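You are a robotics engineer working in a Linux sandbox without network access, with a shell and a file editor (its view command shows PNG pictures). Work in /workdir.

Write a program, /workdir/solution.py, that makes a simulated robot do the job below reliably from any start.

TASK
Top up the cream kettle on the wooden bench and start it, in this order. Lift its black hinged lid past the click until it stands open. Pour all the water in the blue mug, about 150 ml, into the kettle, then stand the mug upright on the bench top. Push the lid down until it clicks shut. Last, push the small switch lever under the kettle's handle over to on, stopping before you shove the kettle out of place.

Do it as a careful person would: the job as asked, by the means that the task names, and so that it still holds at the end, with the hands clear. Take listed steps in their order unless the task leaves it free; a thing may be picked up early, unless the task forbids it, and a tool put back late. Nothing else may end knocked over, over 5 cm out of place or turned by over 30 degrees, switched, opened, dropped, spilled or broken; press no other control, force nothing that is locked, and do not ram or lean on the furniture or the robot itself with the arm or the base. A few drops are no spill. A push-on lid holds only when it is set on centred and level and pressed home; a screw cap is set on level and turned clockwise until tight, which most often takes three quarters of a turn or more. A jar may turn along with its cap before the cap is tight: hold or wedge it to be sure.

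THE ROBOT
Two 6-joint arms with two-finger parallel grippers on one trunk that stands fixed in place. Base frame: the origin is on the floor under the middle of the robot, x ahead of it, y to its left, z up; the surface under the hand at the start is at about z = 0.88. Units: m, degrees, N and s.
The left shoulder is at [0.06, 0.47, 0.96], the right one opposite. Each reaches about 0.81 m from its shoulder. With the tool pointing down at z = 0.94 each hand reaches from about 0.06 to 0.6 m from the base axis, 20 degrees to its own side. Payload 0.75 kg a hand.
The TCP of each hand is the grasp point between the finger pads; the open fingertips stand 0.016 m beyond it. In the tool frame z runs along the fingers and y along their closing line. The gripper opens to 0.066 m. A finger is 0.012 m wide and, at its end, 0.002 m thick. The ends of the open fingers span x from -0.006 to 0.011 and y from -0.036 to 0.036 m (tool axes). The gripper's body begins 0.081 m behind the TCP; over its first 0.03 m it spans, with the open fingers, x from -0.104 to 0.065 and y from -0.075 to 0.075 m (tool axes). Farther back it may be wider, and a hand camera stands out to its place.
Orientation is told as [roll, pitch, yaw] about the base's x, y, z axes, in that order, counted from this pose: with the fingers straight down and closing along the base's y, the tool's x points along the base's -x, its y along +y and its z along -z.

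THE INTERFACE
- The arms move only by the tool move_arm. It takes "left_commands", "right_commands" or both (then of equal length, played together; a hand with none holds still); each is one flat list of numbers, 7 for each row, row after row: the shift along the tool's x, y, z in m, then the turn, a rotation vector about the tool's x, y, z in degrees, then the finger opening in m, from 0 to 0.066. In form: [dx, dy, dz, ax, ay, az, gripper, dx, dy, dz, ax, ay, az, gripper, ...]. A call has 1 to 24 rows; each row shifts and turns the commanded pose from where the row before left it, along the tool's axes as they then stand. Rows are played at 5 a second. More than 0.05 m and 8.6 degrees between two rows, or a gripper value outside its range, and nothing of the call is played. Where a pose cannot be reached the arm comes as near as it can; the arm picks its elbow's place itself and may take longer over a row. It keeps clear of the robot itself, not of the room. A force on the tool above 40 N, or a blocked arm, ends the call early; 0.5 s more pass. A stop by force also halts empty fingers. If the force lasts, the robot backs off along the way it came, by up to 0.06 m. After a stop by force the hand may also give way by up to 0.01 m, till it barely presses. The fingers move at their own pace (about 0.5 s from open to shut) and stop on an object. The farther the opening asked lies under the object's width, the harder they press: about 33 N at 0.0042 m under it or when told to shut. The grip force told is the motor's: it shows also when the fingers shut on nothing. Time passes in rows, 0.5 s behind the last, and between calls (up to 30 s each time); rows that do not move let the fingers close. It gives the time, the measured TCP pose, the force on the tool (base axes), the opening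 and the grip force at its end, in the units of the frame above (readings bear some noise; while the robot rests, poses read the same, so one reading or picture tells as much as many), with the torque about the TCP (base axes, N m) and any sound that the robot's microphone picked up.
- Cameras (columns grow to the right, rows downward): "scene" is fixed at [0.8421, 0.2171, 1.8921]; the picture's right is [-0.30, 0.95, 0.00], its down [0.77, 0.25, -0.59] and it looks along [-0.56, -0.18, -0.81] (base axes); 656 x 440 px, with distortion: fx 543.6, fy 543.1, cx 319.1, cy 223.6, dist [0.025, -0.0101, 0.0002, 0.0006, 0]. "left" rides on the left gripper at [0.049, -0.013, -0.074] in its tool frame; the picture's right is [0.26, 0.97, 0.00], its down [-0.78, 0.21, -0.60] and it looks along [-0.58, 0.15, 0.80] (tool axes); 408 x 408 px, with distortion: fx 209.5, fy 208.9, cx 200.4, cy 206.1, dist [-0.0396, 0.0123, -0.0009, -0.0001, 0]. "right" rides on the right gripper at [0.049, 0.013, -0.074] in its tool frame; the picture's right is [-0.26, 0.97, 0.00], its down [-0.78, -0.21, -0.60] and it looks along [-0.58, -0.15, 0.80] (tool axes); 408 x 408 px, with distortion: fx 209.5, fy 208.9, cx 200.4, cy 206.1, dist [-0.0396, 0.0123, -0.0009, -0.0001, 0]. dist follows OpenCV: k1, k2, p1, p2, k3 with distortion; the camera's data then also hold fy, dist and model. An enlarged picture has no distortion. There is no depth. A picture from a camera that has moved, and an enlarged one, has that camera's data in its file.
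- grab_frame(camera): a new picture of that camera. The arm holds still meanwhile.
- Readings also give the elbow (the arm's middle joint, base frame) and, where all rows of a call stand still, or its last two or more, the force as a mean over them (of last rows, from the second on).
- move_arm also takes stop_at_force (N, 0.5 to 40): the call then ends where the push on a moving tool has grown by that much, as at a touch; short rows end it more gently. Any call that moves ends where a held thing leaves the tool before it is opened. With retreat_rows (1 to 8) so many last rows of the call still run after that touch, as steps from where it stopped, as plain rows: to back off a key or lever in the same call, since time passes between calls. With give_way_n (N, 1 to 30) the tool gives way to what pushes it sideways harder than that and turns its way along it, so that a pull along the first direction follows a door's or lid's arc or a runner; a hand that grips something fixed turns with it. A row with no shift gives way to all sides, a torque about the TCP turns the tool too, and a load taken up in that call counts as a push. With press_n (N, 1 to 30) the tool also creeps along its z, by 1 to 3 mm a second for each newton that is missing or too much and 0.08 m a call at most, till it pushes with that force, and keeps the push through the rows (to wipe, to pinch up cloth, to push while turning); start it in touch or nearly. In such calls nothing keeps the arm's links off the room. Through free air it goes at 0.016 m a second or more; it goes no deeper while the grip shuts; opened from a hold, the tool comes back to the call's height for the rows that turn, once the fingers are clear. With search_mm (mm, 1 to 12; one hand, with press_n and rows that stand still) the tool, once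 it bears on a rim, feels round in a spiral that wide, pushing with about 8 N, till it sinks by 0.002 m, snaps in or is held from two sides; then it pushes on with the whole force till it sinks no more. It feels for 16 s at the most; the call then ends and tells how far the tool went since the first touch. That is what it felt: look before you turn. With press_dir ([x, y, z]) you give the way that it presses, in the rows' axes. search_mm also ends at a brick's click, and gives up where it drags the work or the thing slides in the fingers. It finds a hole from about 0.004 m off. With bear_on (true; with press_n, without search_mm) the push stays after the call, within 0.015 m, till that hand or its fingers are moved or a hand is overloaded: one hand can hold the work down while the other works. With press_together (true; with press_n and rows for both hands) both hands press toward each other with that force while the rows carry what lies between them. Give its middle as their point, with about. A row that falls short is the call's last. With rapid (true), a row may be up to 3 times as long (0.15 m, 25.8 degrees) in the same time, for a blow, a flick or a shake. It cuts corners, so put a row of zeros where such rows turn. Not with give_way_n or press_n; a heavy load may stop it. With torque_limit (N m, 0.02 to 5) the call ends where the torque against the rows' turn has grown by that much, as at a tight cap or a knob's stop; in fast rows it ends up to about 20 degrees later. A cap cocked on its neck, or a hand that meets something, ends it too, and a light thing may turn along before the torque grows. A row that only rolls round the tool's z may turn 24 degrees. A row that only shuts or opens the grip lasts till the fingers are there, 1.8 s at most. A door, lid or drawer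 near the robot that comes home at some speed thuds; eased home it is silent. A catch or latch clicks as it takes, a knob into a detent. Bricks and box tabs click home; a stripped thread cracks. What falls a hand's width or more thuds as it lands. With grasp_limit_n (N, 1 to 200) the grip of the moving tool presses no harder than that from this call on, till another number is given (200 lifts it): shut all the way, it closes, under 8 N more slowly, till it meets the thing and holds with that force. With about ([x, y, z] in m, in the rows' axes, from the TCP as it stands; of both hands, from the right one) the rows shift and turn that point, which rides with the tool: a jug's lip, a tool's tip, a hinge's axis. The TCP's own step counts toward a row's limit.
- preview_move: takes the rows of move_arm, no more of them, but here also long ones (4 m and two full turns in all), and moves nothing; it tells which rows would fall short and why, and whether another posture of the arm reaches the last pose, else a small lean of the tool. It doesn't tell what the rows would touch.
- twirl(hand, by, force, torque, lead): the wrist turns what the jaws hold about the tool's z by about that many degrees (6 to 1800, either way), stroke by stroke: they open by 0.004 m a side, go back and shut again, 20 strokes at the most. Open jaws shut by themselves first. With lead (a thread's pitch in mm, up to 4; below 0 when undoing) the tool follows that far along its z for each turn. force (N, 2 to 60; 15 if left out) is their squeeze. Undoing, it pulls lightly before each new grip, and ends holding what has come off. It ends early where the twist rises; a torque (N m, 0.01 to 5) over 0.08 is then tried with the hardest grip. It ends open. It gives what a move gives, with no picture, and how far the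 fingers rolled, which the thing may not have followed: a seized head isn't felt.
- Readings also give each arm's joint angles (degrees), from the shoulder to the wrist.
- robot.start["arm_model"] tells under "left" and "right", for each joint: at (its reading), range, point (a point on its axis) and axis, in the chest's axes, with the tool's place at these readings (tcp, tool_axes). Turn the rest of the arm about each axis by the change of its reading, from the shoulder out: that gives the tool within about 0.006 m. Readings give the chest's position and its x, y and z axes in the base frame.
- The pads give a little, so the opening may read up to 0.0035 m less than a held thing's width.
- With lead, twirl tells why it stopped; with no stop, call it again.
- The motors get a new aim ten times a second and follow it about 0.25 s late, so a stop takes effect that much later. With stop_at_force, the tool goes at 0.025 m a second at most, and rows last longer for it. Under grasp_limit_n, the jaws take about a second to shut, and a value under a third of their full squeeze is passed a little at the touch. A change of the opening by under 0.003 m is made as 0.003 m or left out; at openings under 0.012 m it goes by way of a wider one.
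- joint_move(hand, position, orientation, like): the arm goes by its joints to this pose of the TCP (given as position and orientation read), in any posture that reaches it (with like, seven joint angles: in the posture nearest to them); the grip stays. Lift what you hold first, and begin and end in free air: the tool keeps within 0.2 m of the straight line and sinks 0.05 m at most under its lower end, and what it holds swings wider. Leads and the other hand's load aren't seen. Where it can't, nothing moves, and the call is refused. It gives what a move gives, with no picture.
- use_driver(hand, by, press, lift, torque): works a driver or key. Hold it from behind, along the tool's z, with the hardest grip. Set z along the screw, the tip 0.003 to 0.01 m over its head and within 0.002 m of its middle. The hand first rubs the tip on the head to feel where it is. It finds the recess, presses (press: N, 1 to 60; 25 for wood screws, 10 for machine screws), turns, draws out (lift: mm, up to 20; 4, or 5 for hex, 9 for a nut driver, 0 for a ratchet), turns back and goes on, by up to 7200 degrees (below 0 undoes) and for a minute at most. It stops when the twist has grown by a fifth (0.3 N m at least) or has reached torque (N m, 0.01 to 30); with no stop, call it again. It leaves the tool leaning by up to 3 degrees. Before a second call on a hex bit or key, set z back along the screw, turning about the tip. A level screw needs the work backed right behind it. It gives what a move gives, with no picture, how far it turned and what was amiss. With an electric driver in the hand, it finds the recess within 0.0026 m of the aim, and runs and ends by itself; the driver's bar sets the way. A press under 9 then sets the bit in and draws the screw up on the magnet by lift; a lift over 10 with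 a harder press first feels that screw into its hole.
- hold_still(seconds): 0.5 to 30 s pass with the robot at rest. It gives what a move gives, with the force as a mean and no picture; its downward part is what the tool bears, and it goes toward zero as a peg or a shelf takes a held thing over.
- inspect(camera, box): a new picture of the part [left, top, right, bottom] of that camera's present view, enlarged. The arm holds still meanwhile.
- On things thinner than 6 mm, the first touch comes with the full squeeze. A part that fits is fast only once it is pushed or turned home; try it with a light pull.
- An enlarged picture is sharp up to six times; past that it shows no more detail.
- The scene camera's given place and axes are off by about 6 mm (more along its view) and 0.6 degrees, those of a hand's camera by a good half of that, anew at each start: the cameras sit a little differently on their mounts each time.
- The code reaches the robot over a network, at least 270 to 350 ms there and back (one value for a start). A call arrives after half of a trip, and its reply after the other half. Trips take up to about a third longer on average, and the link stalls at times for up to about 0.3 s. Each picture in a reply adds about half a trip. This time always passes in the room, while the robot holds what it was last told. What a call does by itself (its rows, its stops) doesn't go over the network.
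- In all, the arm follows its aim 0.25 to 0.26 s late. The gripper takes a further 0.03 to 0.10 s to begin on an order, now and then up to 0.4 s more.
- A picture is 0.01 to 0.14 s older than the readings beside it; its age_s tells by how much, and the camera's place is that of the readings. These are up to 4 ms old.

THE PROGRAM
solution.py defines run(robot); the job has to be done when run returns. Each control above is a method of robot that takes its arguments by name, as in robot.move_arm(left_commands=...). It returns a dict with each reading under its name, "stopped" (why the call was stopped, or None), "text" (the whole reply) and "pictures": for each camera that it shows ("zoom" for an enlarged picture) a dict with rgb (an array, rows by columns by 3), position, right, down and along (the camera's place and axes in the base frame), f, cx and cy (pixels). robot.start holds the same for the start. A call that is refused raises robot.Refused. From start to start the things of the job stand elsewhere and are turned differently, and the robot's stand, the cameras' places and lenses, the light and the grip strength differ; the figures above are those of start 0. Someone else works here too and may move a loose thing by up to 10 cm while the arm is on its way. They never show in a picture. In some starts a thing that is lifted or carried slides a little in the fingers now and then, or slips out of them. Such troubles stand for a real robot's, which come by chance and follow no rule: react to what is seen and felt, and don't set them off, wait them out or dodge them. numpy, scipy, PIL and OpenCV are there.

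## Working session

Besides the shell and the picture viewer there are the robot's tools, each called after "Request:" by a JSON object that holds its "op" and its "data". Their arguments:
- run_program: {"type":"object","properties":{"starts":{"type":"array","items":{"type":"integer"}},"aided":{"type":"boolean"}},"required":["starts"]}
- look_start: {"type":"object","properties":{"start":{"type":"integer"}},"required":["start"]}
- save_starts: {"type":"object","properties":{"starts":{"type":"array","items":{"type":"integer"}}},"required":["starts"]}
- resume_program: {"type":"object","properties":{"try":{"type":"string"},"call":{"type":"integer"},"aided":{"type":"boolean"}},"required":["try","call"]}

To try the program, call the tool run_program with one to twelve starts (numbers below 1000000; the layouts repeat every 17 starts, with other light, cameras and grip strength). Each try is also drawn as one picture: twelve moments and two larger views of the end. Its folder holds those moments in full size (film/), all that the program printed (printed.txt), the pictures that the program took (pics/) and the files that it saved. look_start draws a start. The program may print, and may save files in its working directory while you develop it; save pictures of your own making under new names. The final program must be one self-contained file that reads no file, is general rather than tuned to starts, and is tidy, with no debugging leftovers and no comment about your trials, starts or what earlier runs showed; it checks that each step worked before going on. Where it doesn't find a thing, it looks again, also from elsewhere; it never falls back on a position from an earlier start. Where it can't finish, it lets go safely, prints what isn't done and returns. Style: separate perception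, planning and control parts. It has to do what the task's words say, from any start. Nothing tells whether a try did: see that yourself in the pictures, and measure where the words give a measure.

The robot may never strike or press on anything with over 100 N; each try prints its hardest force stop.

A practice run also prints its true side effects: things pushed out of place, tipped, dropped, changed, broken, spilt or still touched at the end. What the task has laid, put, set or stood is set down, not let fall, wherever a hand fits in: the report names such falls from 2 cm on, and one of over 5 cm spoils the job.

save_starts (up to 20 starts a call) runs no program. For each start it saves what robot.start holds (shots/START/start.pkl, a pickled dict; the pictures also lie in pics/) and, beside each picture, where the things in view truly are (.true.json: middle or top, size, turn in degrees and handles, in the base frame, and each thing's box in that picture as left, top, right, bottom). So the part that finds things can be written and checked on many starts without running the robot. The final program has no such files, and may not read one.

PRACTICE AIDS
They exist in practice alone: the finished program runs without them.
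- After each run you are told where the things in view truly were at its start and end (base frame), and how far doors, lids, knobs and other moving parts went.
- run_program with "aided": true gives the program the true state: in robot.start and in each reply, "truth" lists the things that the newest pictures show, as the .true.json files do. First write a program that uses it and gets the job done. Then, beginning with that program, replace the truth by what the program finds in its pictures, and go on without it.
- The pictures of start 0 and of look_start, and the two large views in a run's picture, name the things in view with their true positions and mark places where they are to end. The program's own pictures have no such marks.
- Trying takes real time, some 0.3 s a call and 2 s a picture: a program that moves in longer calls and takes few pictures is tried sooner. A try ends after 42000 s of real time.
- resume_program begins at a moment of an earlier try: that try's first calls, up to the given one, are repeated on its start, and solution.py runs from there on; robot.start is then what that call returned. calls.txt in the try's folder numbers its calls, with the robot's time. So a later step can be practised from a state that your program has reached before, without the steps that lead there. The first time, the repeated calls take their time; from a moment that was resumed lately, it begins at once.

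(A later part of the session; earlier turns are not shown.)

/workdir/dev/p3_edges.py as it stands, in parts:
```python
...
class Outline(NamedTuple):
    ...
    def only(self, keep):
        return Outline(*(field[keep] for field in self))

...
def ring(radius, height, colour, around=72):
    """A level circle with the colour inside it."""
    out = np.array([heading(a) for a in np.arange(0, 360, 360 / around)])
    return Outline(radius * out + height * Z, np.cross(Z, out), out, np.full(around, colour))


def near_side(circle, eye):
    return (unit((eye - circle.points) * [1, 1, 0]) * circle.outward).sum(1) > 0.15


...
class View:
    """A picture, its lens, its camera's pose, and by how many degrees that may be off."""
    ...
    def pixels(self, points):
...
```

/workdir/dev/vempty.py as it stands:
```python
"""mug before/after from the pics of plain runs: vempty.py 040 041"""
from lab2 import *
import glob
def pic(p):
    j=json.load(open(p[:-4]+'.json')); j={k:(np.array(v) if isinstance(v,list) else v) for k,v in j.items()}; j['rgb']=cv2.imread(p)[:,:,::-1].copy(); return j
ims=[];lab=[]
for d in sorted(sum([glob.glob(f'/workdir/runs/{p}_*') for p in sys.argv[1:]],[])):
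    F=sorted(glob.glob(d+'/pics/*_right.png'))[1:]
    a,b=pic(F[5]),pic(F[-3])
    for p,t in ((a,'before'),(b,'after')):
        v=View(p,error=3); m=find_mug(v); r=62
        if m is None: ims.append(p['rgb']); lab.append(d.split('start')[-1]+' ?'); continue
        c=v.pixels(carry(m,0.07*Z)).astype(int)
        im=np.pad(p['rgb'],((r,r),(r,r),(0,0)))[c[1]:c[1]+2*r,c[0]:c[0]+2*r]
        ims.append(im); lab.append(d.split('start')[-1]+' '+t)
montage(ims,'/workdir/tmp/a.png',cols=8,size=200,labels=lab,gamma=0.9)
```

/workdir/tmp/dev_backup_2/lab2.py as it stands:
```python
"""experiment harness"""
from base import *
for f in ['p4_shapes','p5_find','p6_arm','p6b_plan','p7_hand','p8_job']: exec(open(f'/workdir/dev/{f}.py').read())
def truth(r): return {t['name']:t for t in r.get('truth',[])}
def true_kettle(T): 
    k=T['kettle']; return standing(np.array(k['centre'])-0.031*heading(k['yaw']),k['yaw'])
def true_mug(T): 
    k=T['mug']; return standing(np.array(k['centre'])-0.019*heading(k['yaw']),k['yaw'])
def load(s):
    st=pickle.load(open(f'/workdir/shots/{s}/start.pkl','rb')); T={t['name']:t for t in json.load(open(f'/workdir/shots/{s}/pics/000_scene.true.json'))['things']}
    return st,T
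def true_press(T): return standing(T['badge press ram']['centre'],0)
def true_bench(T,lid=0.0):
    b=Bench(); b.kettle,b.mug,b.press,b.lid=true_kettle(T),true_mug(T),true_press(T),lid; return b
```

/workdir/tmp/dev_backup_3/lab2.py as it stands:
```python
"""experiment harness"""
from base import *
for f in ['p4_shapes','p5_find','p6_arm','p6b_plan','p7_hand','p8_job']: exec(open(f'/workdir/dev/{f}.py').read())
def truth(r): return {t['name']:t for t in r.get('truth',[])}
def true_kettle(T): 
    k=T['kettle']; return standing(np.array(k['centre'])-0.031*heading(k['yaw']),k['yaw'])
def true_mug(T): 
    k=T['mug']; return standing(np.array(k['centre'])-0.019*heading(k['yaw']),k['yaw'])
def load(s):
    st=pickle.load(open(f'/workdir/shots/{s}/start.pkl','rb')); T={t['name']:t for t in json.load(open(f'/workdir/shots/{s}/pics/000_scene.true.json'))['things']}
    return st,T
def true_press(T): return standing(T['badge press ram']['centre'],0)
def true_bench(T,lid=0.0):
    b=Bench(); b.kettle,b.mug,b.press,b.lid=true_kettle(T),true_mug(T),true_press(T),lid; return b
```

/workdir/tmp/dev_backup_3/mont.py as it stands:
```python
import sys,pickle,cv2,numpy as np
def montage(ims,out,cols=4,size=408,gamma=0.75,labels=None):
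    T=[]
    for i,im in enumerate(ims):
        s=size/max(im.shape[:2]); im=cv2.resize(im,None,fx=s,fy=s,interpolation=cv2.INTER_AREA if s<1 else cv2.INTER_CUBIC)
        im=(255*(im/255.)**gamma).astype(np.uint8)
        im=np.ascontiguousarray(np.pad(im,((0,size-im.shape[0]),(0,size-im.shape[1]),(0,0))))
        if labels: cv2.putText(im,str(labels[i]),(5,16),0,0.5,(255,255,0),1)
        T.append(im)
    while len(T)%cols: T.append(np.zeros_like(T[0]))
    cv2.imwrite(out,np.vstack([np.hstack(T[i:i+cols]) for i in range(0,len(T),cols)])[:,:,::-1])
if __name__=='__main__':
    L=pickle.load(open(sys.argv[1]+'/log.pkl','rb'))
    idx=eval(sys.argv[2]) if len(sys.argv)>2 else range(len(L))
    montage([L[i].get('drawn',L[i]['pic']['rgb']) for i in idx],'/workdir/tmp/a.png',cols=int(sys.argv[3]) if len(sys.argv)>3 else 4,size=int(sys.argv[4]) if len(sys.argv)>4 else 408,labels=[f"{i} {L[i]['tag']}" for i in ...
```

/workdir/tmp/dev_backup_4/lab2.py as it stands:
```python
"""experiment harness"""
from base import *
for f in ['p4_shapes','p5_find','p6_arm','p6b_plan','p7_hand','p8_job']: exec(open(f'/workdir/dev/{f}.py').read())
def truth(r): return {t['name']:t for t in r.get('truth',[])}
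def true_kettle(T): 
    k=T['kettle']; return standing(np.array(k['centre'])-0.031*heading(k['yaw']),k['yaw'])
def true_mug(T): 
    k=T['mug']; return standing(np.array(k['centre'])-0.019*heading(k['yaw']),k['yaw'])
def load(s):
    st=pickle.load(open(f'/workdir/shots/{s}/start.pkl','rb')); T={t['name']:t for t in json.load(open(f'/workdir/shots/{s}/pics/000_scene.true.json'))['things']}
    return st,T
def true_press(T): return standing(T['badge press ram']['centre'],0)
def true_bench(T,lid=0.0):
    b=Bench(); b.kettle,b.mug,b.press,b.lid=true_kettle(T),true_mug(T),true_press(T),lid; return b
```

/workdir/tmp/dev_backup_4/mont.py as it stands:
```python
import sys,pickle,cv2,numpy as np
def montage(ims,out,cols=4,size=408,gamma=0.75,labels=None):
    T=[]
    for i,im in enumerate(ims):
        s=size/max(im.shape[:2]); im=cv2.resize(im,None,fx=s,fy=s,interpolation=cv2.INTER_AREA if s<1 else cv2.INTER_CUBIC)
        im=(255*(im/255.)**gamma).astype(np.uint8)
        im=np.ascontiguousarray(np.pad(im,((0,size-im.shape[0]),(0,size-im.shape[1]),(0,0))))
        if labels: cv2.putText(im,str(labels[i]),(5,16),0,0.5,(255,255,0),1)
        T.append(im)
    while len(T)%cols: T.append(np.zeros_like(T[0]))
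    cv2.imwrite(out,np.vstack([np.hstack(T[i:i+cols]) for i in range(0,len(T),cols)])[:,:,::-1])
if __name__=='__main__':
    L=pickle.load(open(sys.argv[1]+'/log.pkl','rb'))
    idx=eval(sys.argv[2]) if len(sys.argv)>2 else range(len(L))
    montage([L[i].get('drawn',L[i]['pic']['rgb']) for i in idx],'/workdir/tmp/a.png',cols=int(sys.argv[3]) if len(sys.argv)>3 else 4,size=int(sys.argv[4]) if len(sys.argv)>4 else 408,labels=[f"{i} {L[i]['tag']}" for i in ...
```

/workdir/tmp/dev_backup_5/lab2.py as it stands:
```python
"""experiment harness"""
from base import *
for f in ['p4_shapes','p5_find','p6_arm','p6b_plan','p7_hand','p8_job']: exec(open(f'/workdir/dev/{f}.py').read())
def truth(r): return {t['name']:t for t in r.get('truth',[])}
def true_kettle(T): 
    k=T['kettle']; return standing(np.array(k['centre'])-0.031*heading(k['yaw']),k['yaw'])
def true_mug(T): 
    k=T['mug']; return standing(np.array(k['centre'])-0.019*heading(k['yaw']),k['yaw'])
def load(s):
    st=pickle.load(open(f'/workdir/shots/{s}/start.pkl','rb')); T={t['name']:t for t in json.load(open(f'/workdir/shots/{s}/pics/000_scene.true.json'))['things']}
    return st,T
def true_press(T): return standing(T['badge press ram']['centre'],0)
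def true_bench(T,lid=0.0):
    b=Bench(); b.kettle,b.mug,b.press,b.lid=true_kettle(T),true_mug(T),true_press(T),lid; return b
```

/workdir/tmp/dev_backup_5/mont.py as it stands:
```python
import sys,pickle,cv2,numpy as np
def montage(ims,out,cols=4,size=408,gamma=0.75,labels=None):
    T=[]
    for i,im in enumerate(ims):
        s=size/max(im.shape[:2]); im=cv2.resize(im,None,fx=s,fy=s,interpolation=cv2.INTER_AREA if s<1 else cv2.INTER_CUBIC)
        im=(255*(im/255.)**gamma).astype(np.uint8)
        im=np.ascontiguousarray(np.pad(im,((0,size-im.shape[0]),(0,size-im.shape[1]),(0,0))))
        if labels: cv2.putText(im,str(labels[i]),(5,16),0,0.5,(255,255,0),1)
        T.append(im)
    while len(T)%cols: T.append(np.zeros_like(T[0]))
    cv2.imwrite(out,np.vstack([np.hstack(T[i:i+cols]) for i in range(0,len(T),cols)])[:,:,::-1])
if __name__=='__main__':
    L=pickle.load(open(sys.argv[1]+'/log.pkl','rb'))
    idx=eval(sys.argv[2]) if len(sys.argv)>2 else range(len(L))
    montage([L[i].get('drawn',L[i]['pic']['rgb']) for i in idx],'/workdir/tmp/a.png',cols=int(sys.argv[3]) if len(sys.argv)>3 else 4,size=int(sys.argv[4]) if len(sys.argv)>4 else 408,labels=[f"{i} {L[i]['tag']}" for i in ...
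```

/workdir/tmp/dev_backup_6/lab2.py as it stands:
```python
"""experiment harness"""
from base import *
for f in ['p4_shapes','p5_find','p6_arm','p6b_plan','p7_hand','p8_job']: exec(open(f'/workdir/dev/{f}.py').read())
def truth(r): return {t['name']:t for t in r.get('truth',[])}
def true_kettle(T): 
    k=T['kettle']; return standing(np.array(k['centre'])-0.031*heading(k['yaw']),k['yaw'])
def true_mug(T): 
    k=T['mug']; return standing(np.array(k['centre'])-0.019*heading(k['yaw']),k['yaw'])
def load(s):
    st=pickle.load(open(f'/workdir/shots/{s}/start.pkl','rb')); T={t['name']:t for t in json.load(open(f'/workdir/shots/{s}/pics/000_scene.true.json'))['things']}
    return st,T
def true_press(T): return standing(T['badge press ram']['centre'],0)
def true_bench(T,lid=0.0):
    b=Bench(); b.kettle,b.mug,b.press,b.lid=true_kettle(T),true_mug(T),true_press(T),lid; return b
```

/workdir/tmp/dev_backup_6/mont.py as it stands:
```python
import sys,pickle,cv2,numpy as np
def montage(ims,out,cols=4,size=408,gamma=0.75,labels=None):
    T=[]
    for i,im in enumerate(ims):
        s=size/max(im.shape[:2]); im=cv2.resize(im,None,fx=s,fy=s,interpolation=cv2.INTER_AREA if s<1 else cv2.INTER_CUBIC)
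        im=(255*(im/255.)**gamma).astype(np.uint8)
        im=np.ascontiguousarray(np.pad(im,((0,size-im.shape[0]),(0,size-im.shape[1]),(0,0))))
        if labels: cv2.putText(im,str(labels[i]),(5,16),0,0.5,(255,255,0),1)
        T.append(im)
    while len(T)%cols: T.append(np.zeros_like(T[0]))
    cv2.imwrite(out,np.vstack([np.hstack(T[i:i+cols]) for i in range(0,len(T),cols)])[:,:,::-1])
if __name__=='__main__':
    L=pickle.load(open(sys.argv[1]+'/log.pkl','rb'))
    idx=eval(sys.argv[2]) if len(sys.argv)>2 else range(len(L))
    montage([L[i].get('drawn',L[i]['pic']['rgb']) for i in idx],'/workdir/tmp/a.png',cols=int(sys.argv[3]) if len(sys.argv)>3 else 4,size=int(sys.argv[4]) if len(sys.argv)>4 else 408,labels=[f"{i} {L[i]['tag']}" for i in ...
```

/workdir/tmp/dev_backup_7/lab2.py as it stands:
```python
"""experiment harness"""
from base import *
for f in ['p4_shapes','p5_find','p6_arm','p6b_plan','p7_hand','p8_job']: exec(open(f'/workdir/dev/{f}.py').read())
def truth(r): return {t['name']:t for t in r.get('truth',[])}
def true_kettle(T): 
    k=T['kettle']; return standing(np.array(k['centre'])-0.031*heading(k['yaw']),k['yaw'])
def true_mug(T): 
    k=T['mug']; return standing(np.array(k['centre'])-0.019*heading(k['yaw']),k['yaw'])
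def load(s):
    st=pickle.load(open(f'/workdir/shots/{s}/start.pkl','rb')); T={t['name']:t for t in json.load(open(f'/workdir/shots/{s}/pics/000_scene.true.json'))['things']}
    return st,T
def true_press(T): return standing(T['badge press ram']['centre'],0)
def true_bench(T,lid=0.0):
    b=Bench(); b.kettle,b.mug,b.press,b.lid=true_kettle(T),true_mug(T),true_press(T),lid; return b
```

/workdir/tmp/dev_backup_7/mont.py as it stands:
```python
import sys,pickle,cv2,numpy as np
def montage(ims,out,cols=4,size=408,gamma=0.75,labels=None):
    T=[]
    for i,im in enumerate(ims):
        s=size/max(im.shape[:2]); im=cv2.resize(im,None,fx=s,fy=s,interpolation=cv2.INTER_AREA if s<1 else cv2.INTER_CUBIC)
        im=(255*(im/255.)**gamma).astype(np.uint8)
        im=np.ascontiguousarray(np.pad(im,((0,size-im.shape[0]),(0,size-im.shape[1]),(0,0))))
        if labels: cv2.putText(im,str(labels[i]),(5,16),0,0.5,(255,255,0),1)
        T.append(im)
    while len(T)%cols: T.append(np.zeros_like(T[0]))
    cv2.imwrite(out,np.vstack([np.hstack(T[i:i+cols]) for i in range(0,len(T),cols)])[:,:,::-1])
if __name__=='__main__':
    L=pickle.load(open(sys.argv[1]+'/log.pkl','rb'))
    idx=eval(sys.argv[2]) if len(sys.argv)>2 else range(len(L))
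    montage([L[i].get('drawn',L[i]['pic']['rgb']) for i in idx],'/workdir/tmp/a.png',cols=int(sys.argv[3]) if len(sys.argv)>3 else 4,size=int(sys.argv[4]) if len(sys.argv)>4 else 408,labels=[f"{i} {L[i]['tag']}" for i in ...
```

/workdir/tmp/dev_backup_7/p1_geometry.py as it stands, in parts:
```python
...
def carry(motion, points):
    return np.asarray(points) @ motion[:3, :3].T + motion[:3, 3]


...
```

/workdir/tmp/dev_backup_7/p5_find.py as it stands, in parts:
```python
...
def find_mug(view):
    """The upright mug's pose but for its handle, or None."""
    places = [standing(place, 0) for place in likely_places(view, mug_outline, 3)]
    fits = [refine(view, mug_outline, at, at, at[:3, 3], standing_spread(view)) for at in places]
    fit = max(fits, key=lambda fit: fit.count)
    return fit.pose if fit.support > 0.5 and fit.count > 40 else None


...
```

```bash
cd /workdir/dev; python3 vempty.py 045 046; cp ../tmp/a.png ../tmp/mugs.png; python3 - <<'EOF'
import glob,cv2
from mont import montage
D=sorted(glob.glob('/workdir/runs/04[56]_*'))
montage([cv2.imread(sorted(glob.glob(d+'/film/*.png'))[-1])[:,:,::-1].copy() for d in D],'/workdir/tmp/ends.png',cols=5,size=330,labels=[d[-6:] for d in D])
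EOF
cd ..; grep -v "s move_arm$\|s grab_frame$\|hold_still$" runs/046_start340014/calls.txt; sed -n 28,116p runs/046_start340014/calls.txt | awk '{printf "%s:%s%s ",$1,$2,substr($4,1,1)}'; echo; cmp solution.py runs/046_start340014/solution.py && echo "solution.py is the tested file"
```

```text
28:44.1m 29:46.0m 30:49.0m 31:52.3m 32:54.3m 33:54.6g 34:55.8g 35:56.4g 36:59.5m 37:59.9g 38:64.1m 39:64.4g 40:70.2m 41:71.3m 42:71.6g 43:73.1m 44:74.5m 45:76.0m 46:78.4m 47:78.7g 48:79.7g 49:83.2m 50:84.3m 51:84.6g 52:85.2g 53:88.9m 54:89.2g 55:90.6m 56:94.2m 57:98.0h 58:98.4g 59:104.2m 60:105.3m 61:106.5m 62:106.8g 63:110.3m 64:111.5m 65:111.9g 66:113.5m 67:114.9m 68:116.4m 69:117.4m 70:118.4m 71:120.7m 72:121.7m 73:123.1m 74:124.9m 75:127.5m 76:127.8g 77:129.4m 78:132.0m 79:132.3g 80:133.8g 81:134.4g 82:136.6m 83:136.9g 84:141.1m 85:141.4g 86:143.1m 87:144.5m 88:150.2m 89:151.2m 90:152.3m 91:153.3m 92:154.3m 93:155.3m 94:156.6m 95:158.0m 96:159.8m 97:162.9m 98:164.0m 99:164.2g 100:165.7g 101:166.4g 102:172.0m 103:172.3g 104:175.3m 105:175.6g 106:177.7m 107:178.0g 108:180.3m 109:182.0m 110:183.0m 111:184.0m 112:186.6m 113:187.0g 114:191.8m 115:195.5m 116:196.8m 
solution.py is the tested file
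```

View /workdir/tmp/mugs.png

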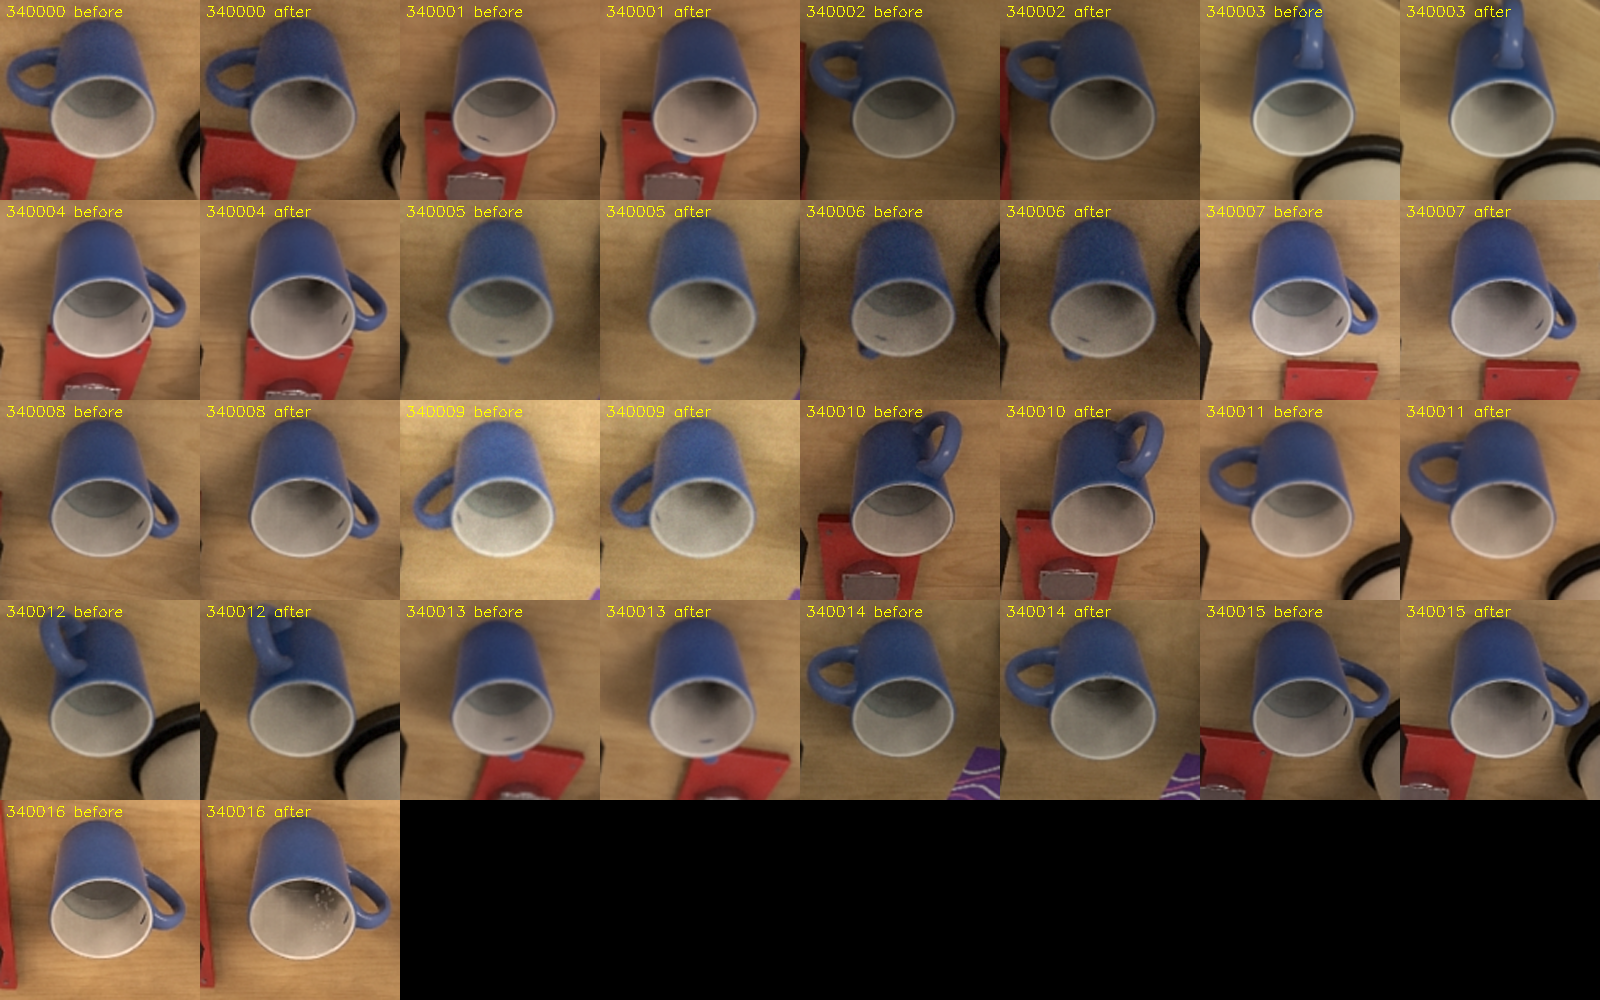

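View /workdir/tmp/ends.png

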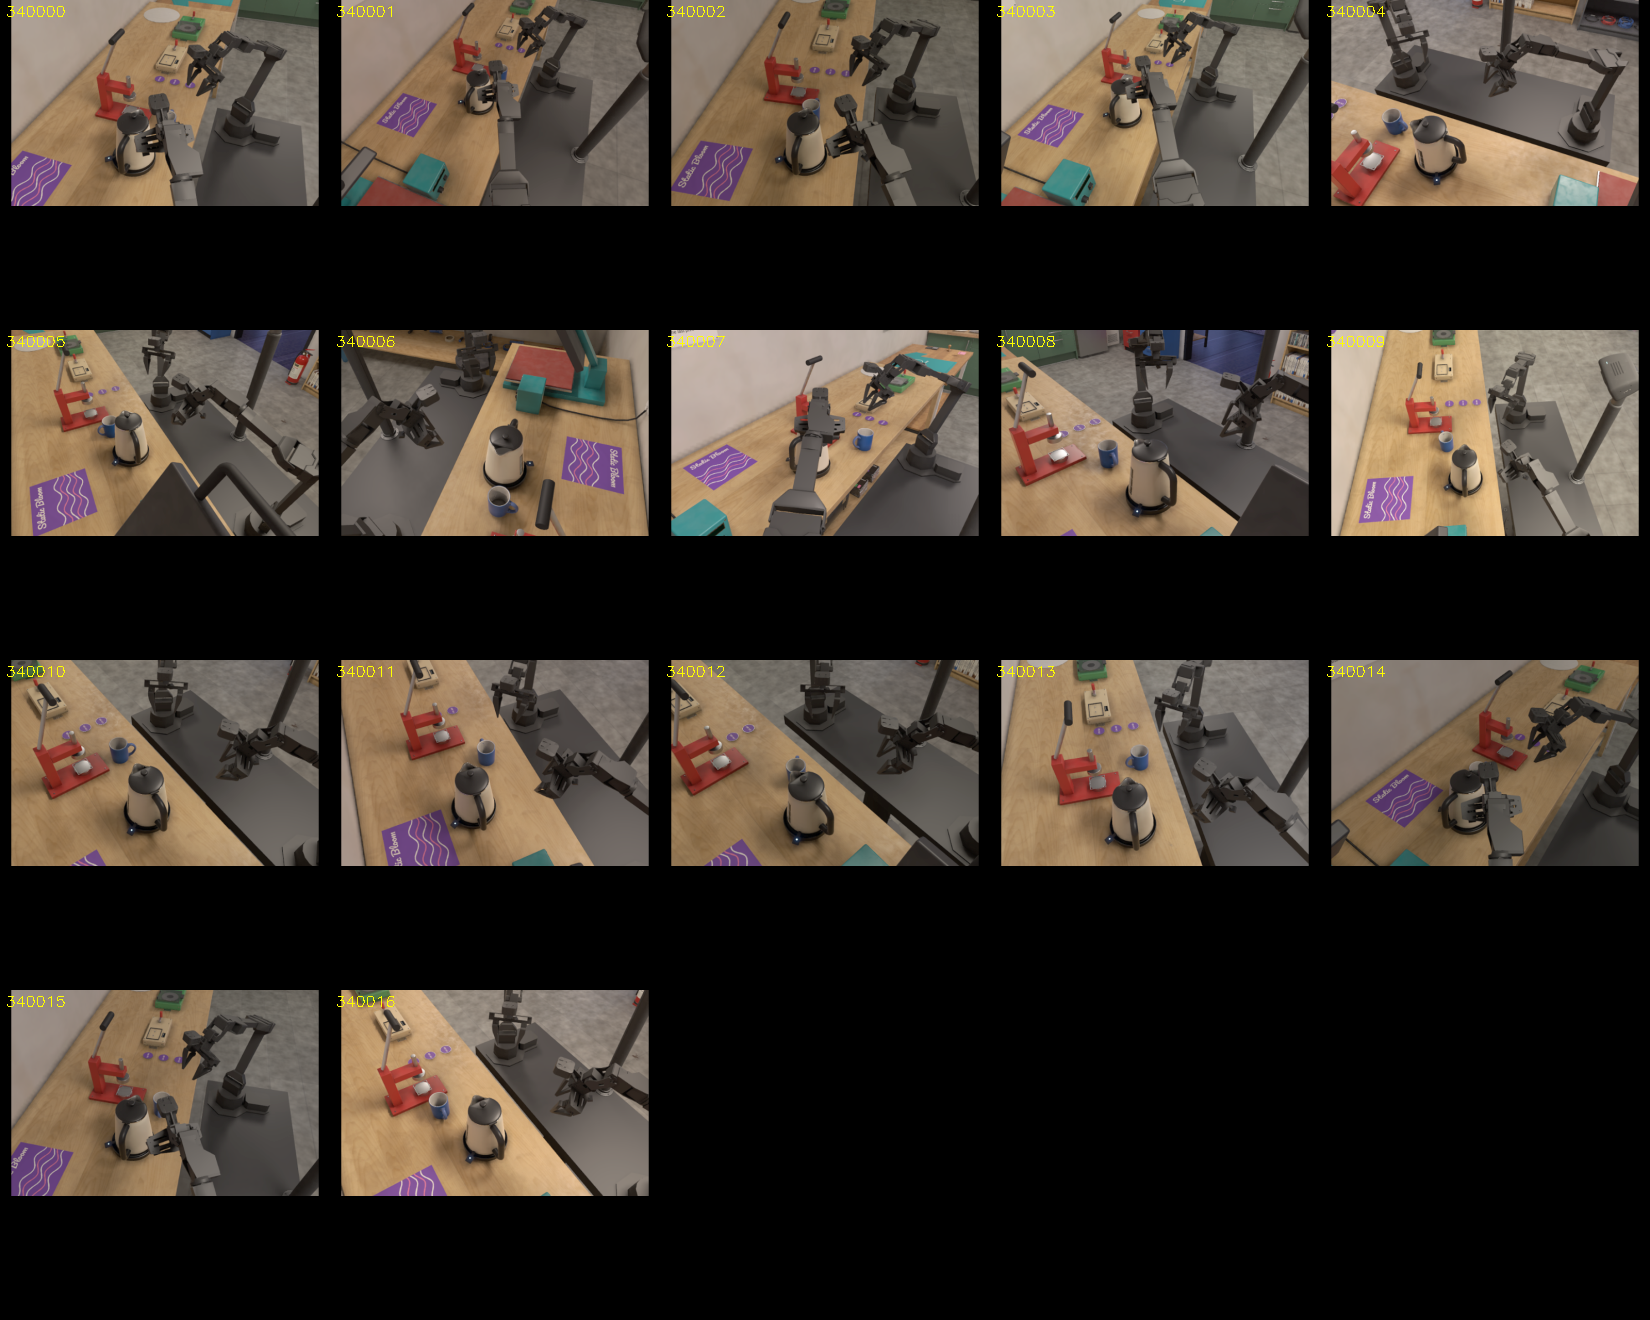

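View /workdir/runs/046_start340014/film.png

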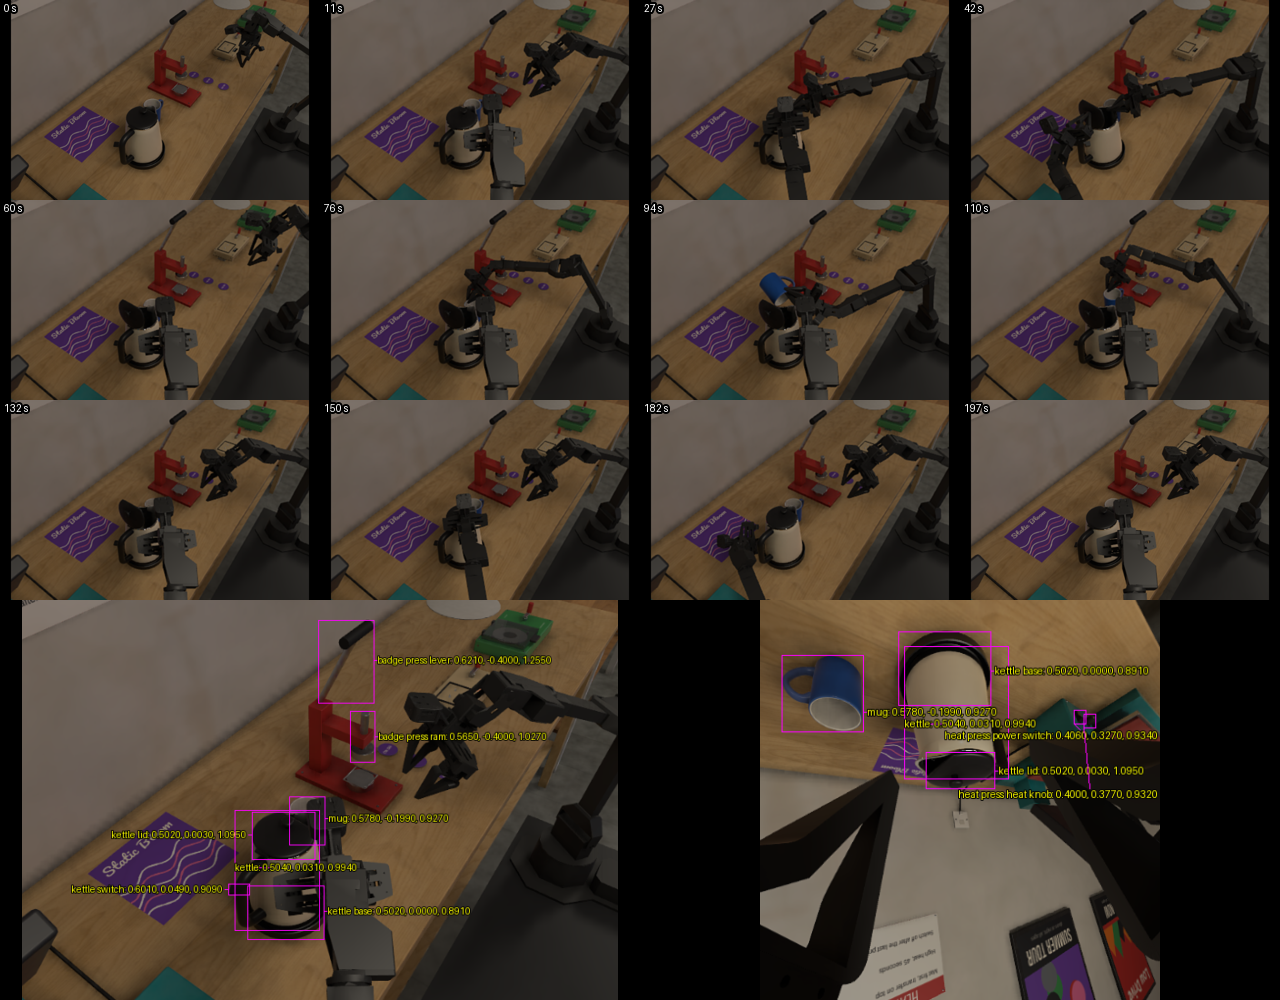

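```bash
cd /workdir/dev; cat > vfloor.py <<'EOF'
from lab2 import *
import glob
def pic(p):
    j=json.load(open(p[:-4]+'.json')); j={k:(np.array(v) if isinstance(v,list) else v) for k,v in j.items()}; j['rgb']=cv2.imread(p)[:,:,::-1].copy(); return j
ims=[];lab=[]
for d in ('046_start340014','046_start340016'):
    F=sorted(glob.glob(f'/workdir/runs/{d}/pics/*_right.png'))[1:]
    for p,t,mark in ((pic(F[5]),'before',1),(pic(F[-3]),'after',0),(pic(F[-3]),'after',1)):
        v=View(p,error=3); m=find_mug(v); c=v.pixels(carry(m,0.095*Z)).astype(int); r=36; s=6
        im=p['rgb'][c[1]-r:c[1]+r,c[0]-r:c[0]+r].astype(np.float32); im=np.clip(im/np.percentile(im,97)*255,0,255).astype(np.uint8)
        im=cv2.resize(im,None,fx=s,fy=s,interpolation=cv2.INTER_CUBIC)
        for h,col in ((0.006,(255,0,0)),(0.016,(255,255,0)),(0.046,(0,255,0))) if mark else ():
            q=ring(0.0335+0.024*h,h,0,60); q=q.only(~near_side(q,carry(inv(m),v.eye)))
            for u in (v.pixels(carry(m,q.points))-c+r+0.5)*s: cv2.circle(im,tuple(u.astype(int).tolist()),1,col,-1)
        ims.append(im); lab.append(d[-6:]+' '+t+(' 6/16/46 mm' if mark else ''))
    ims.append(pic(F[-6])['rgb']); lab.append('end of pour')
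montage(ims,'/workdir/tmp/a.png',cols=4,size=380,labels=lab,gamma=0.9)
EOF
python3 vfloor.py
```

```text
(no output)
```

View /workdir/tmp/a.png

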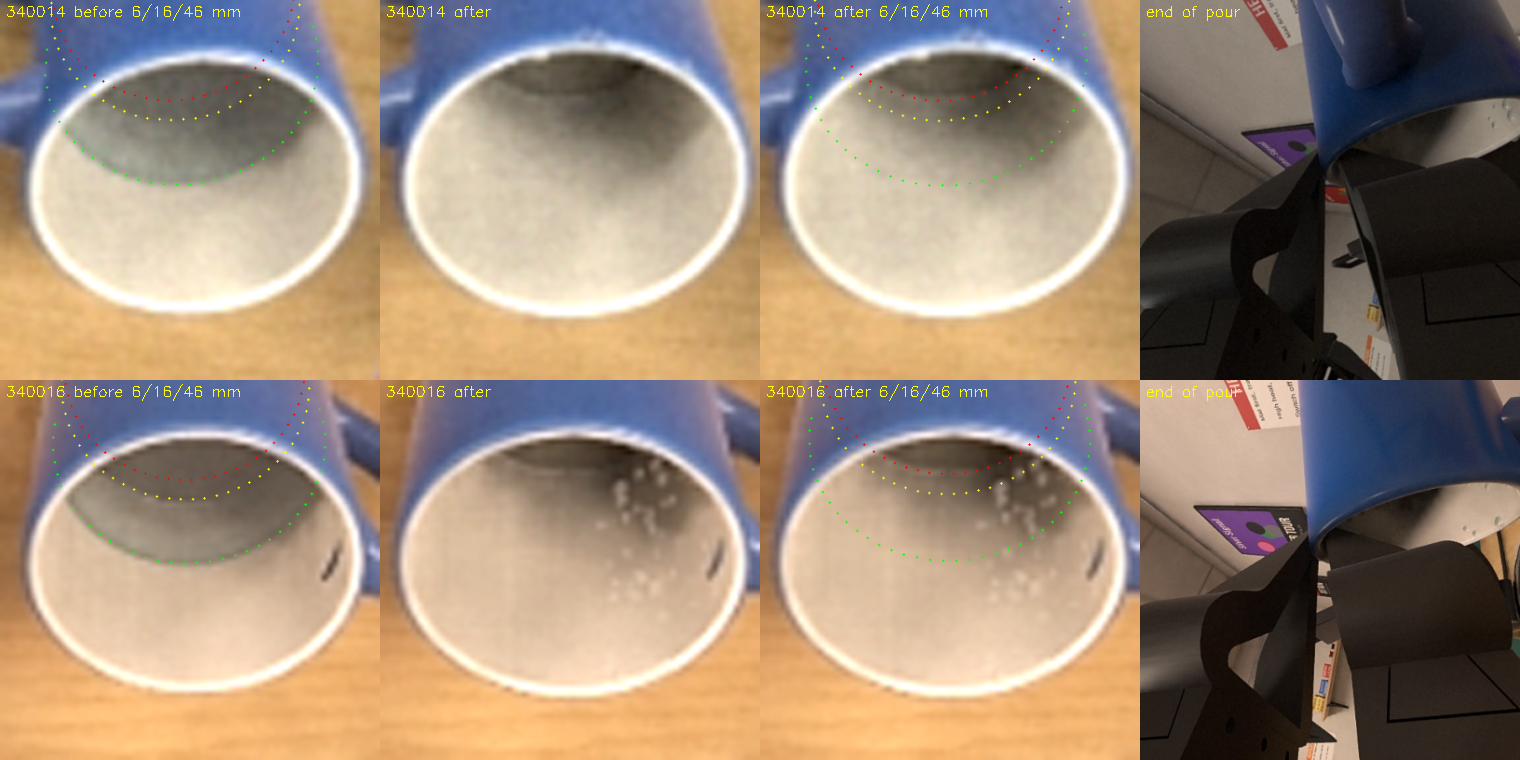

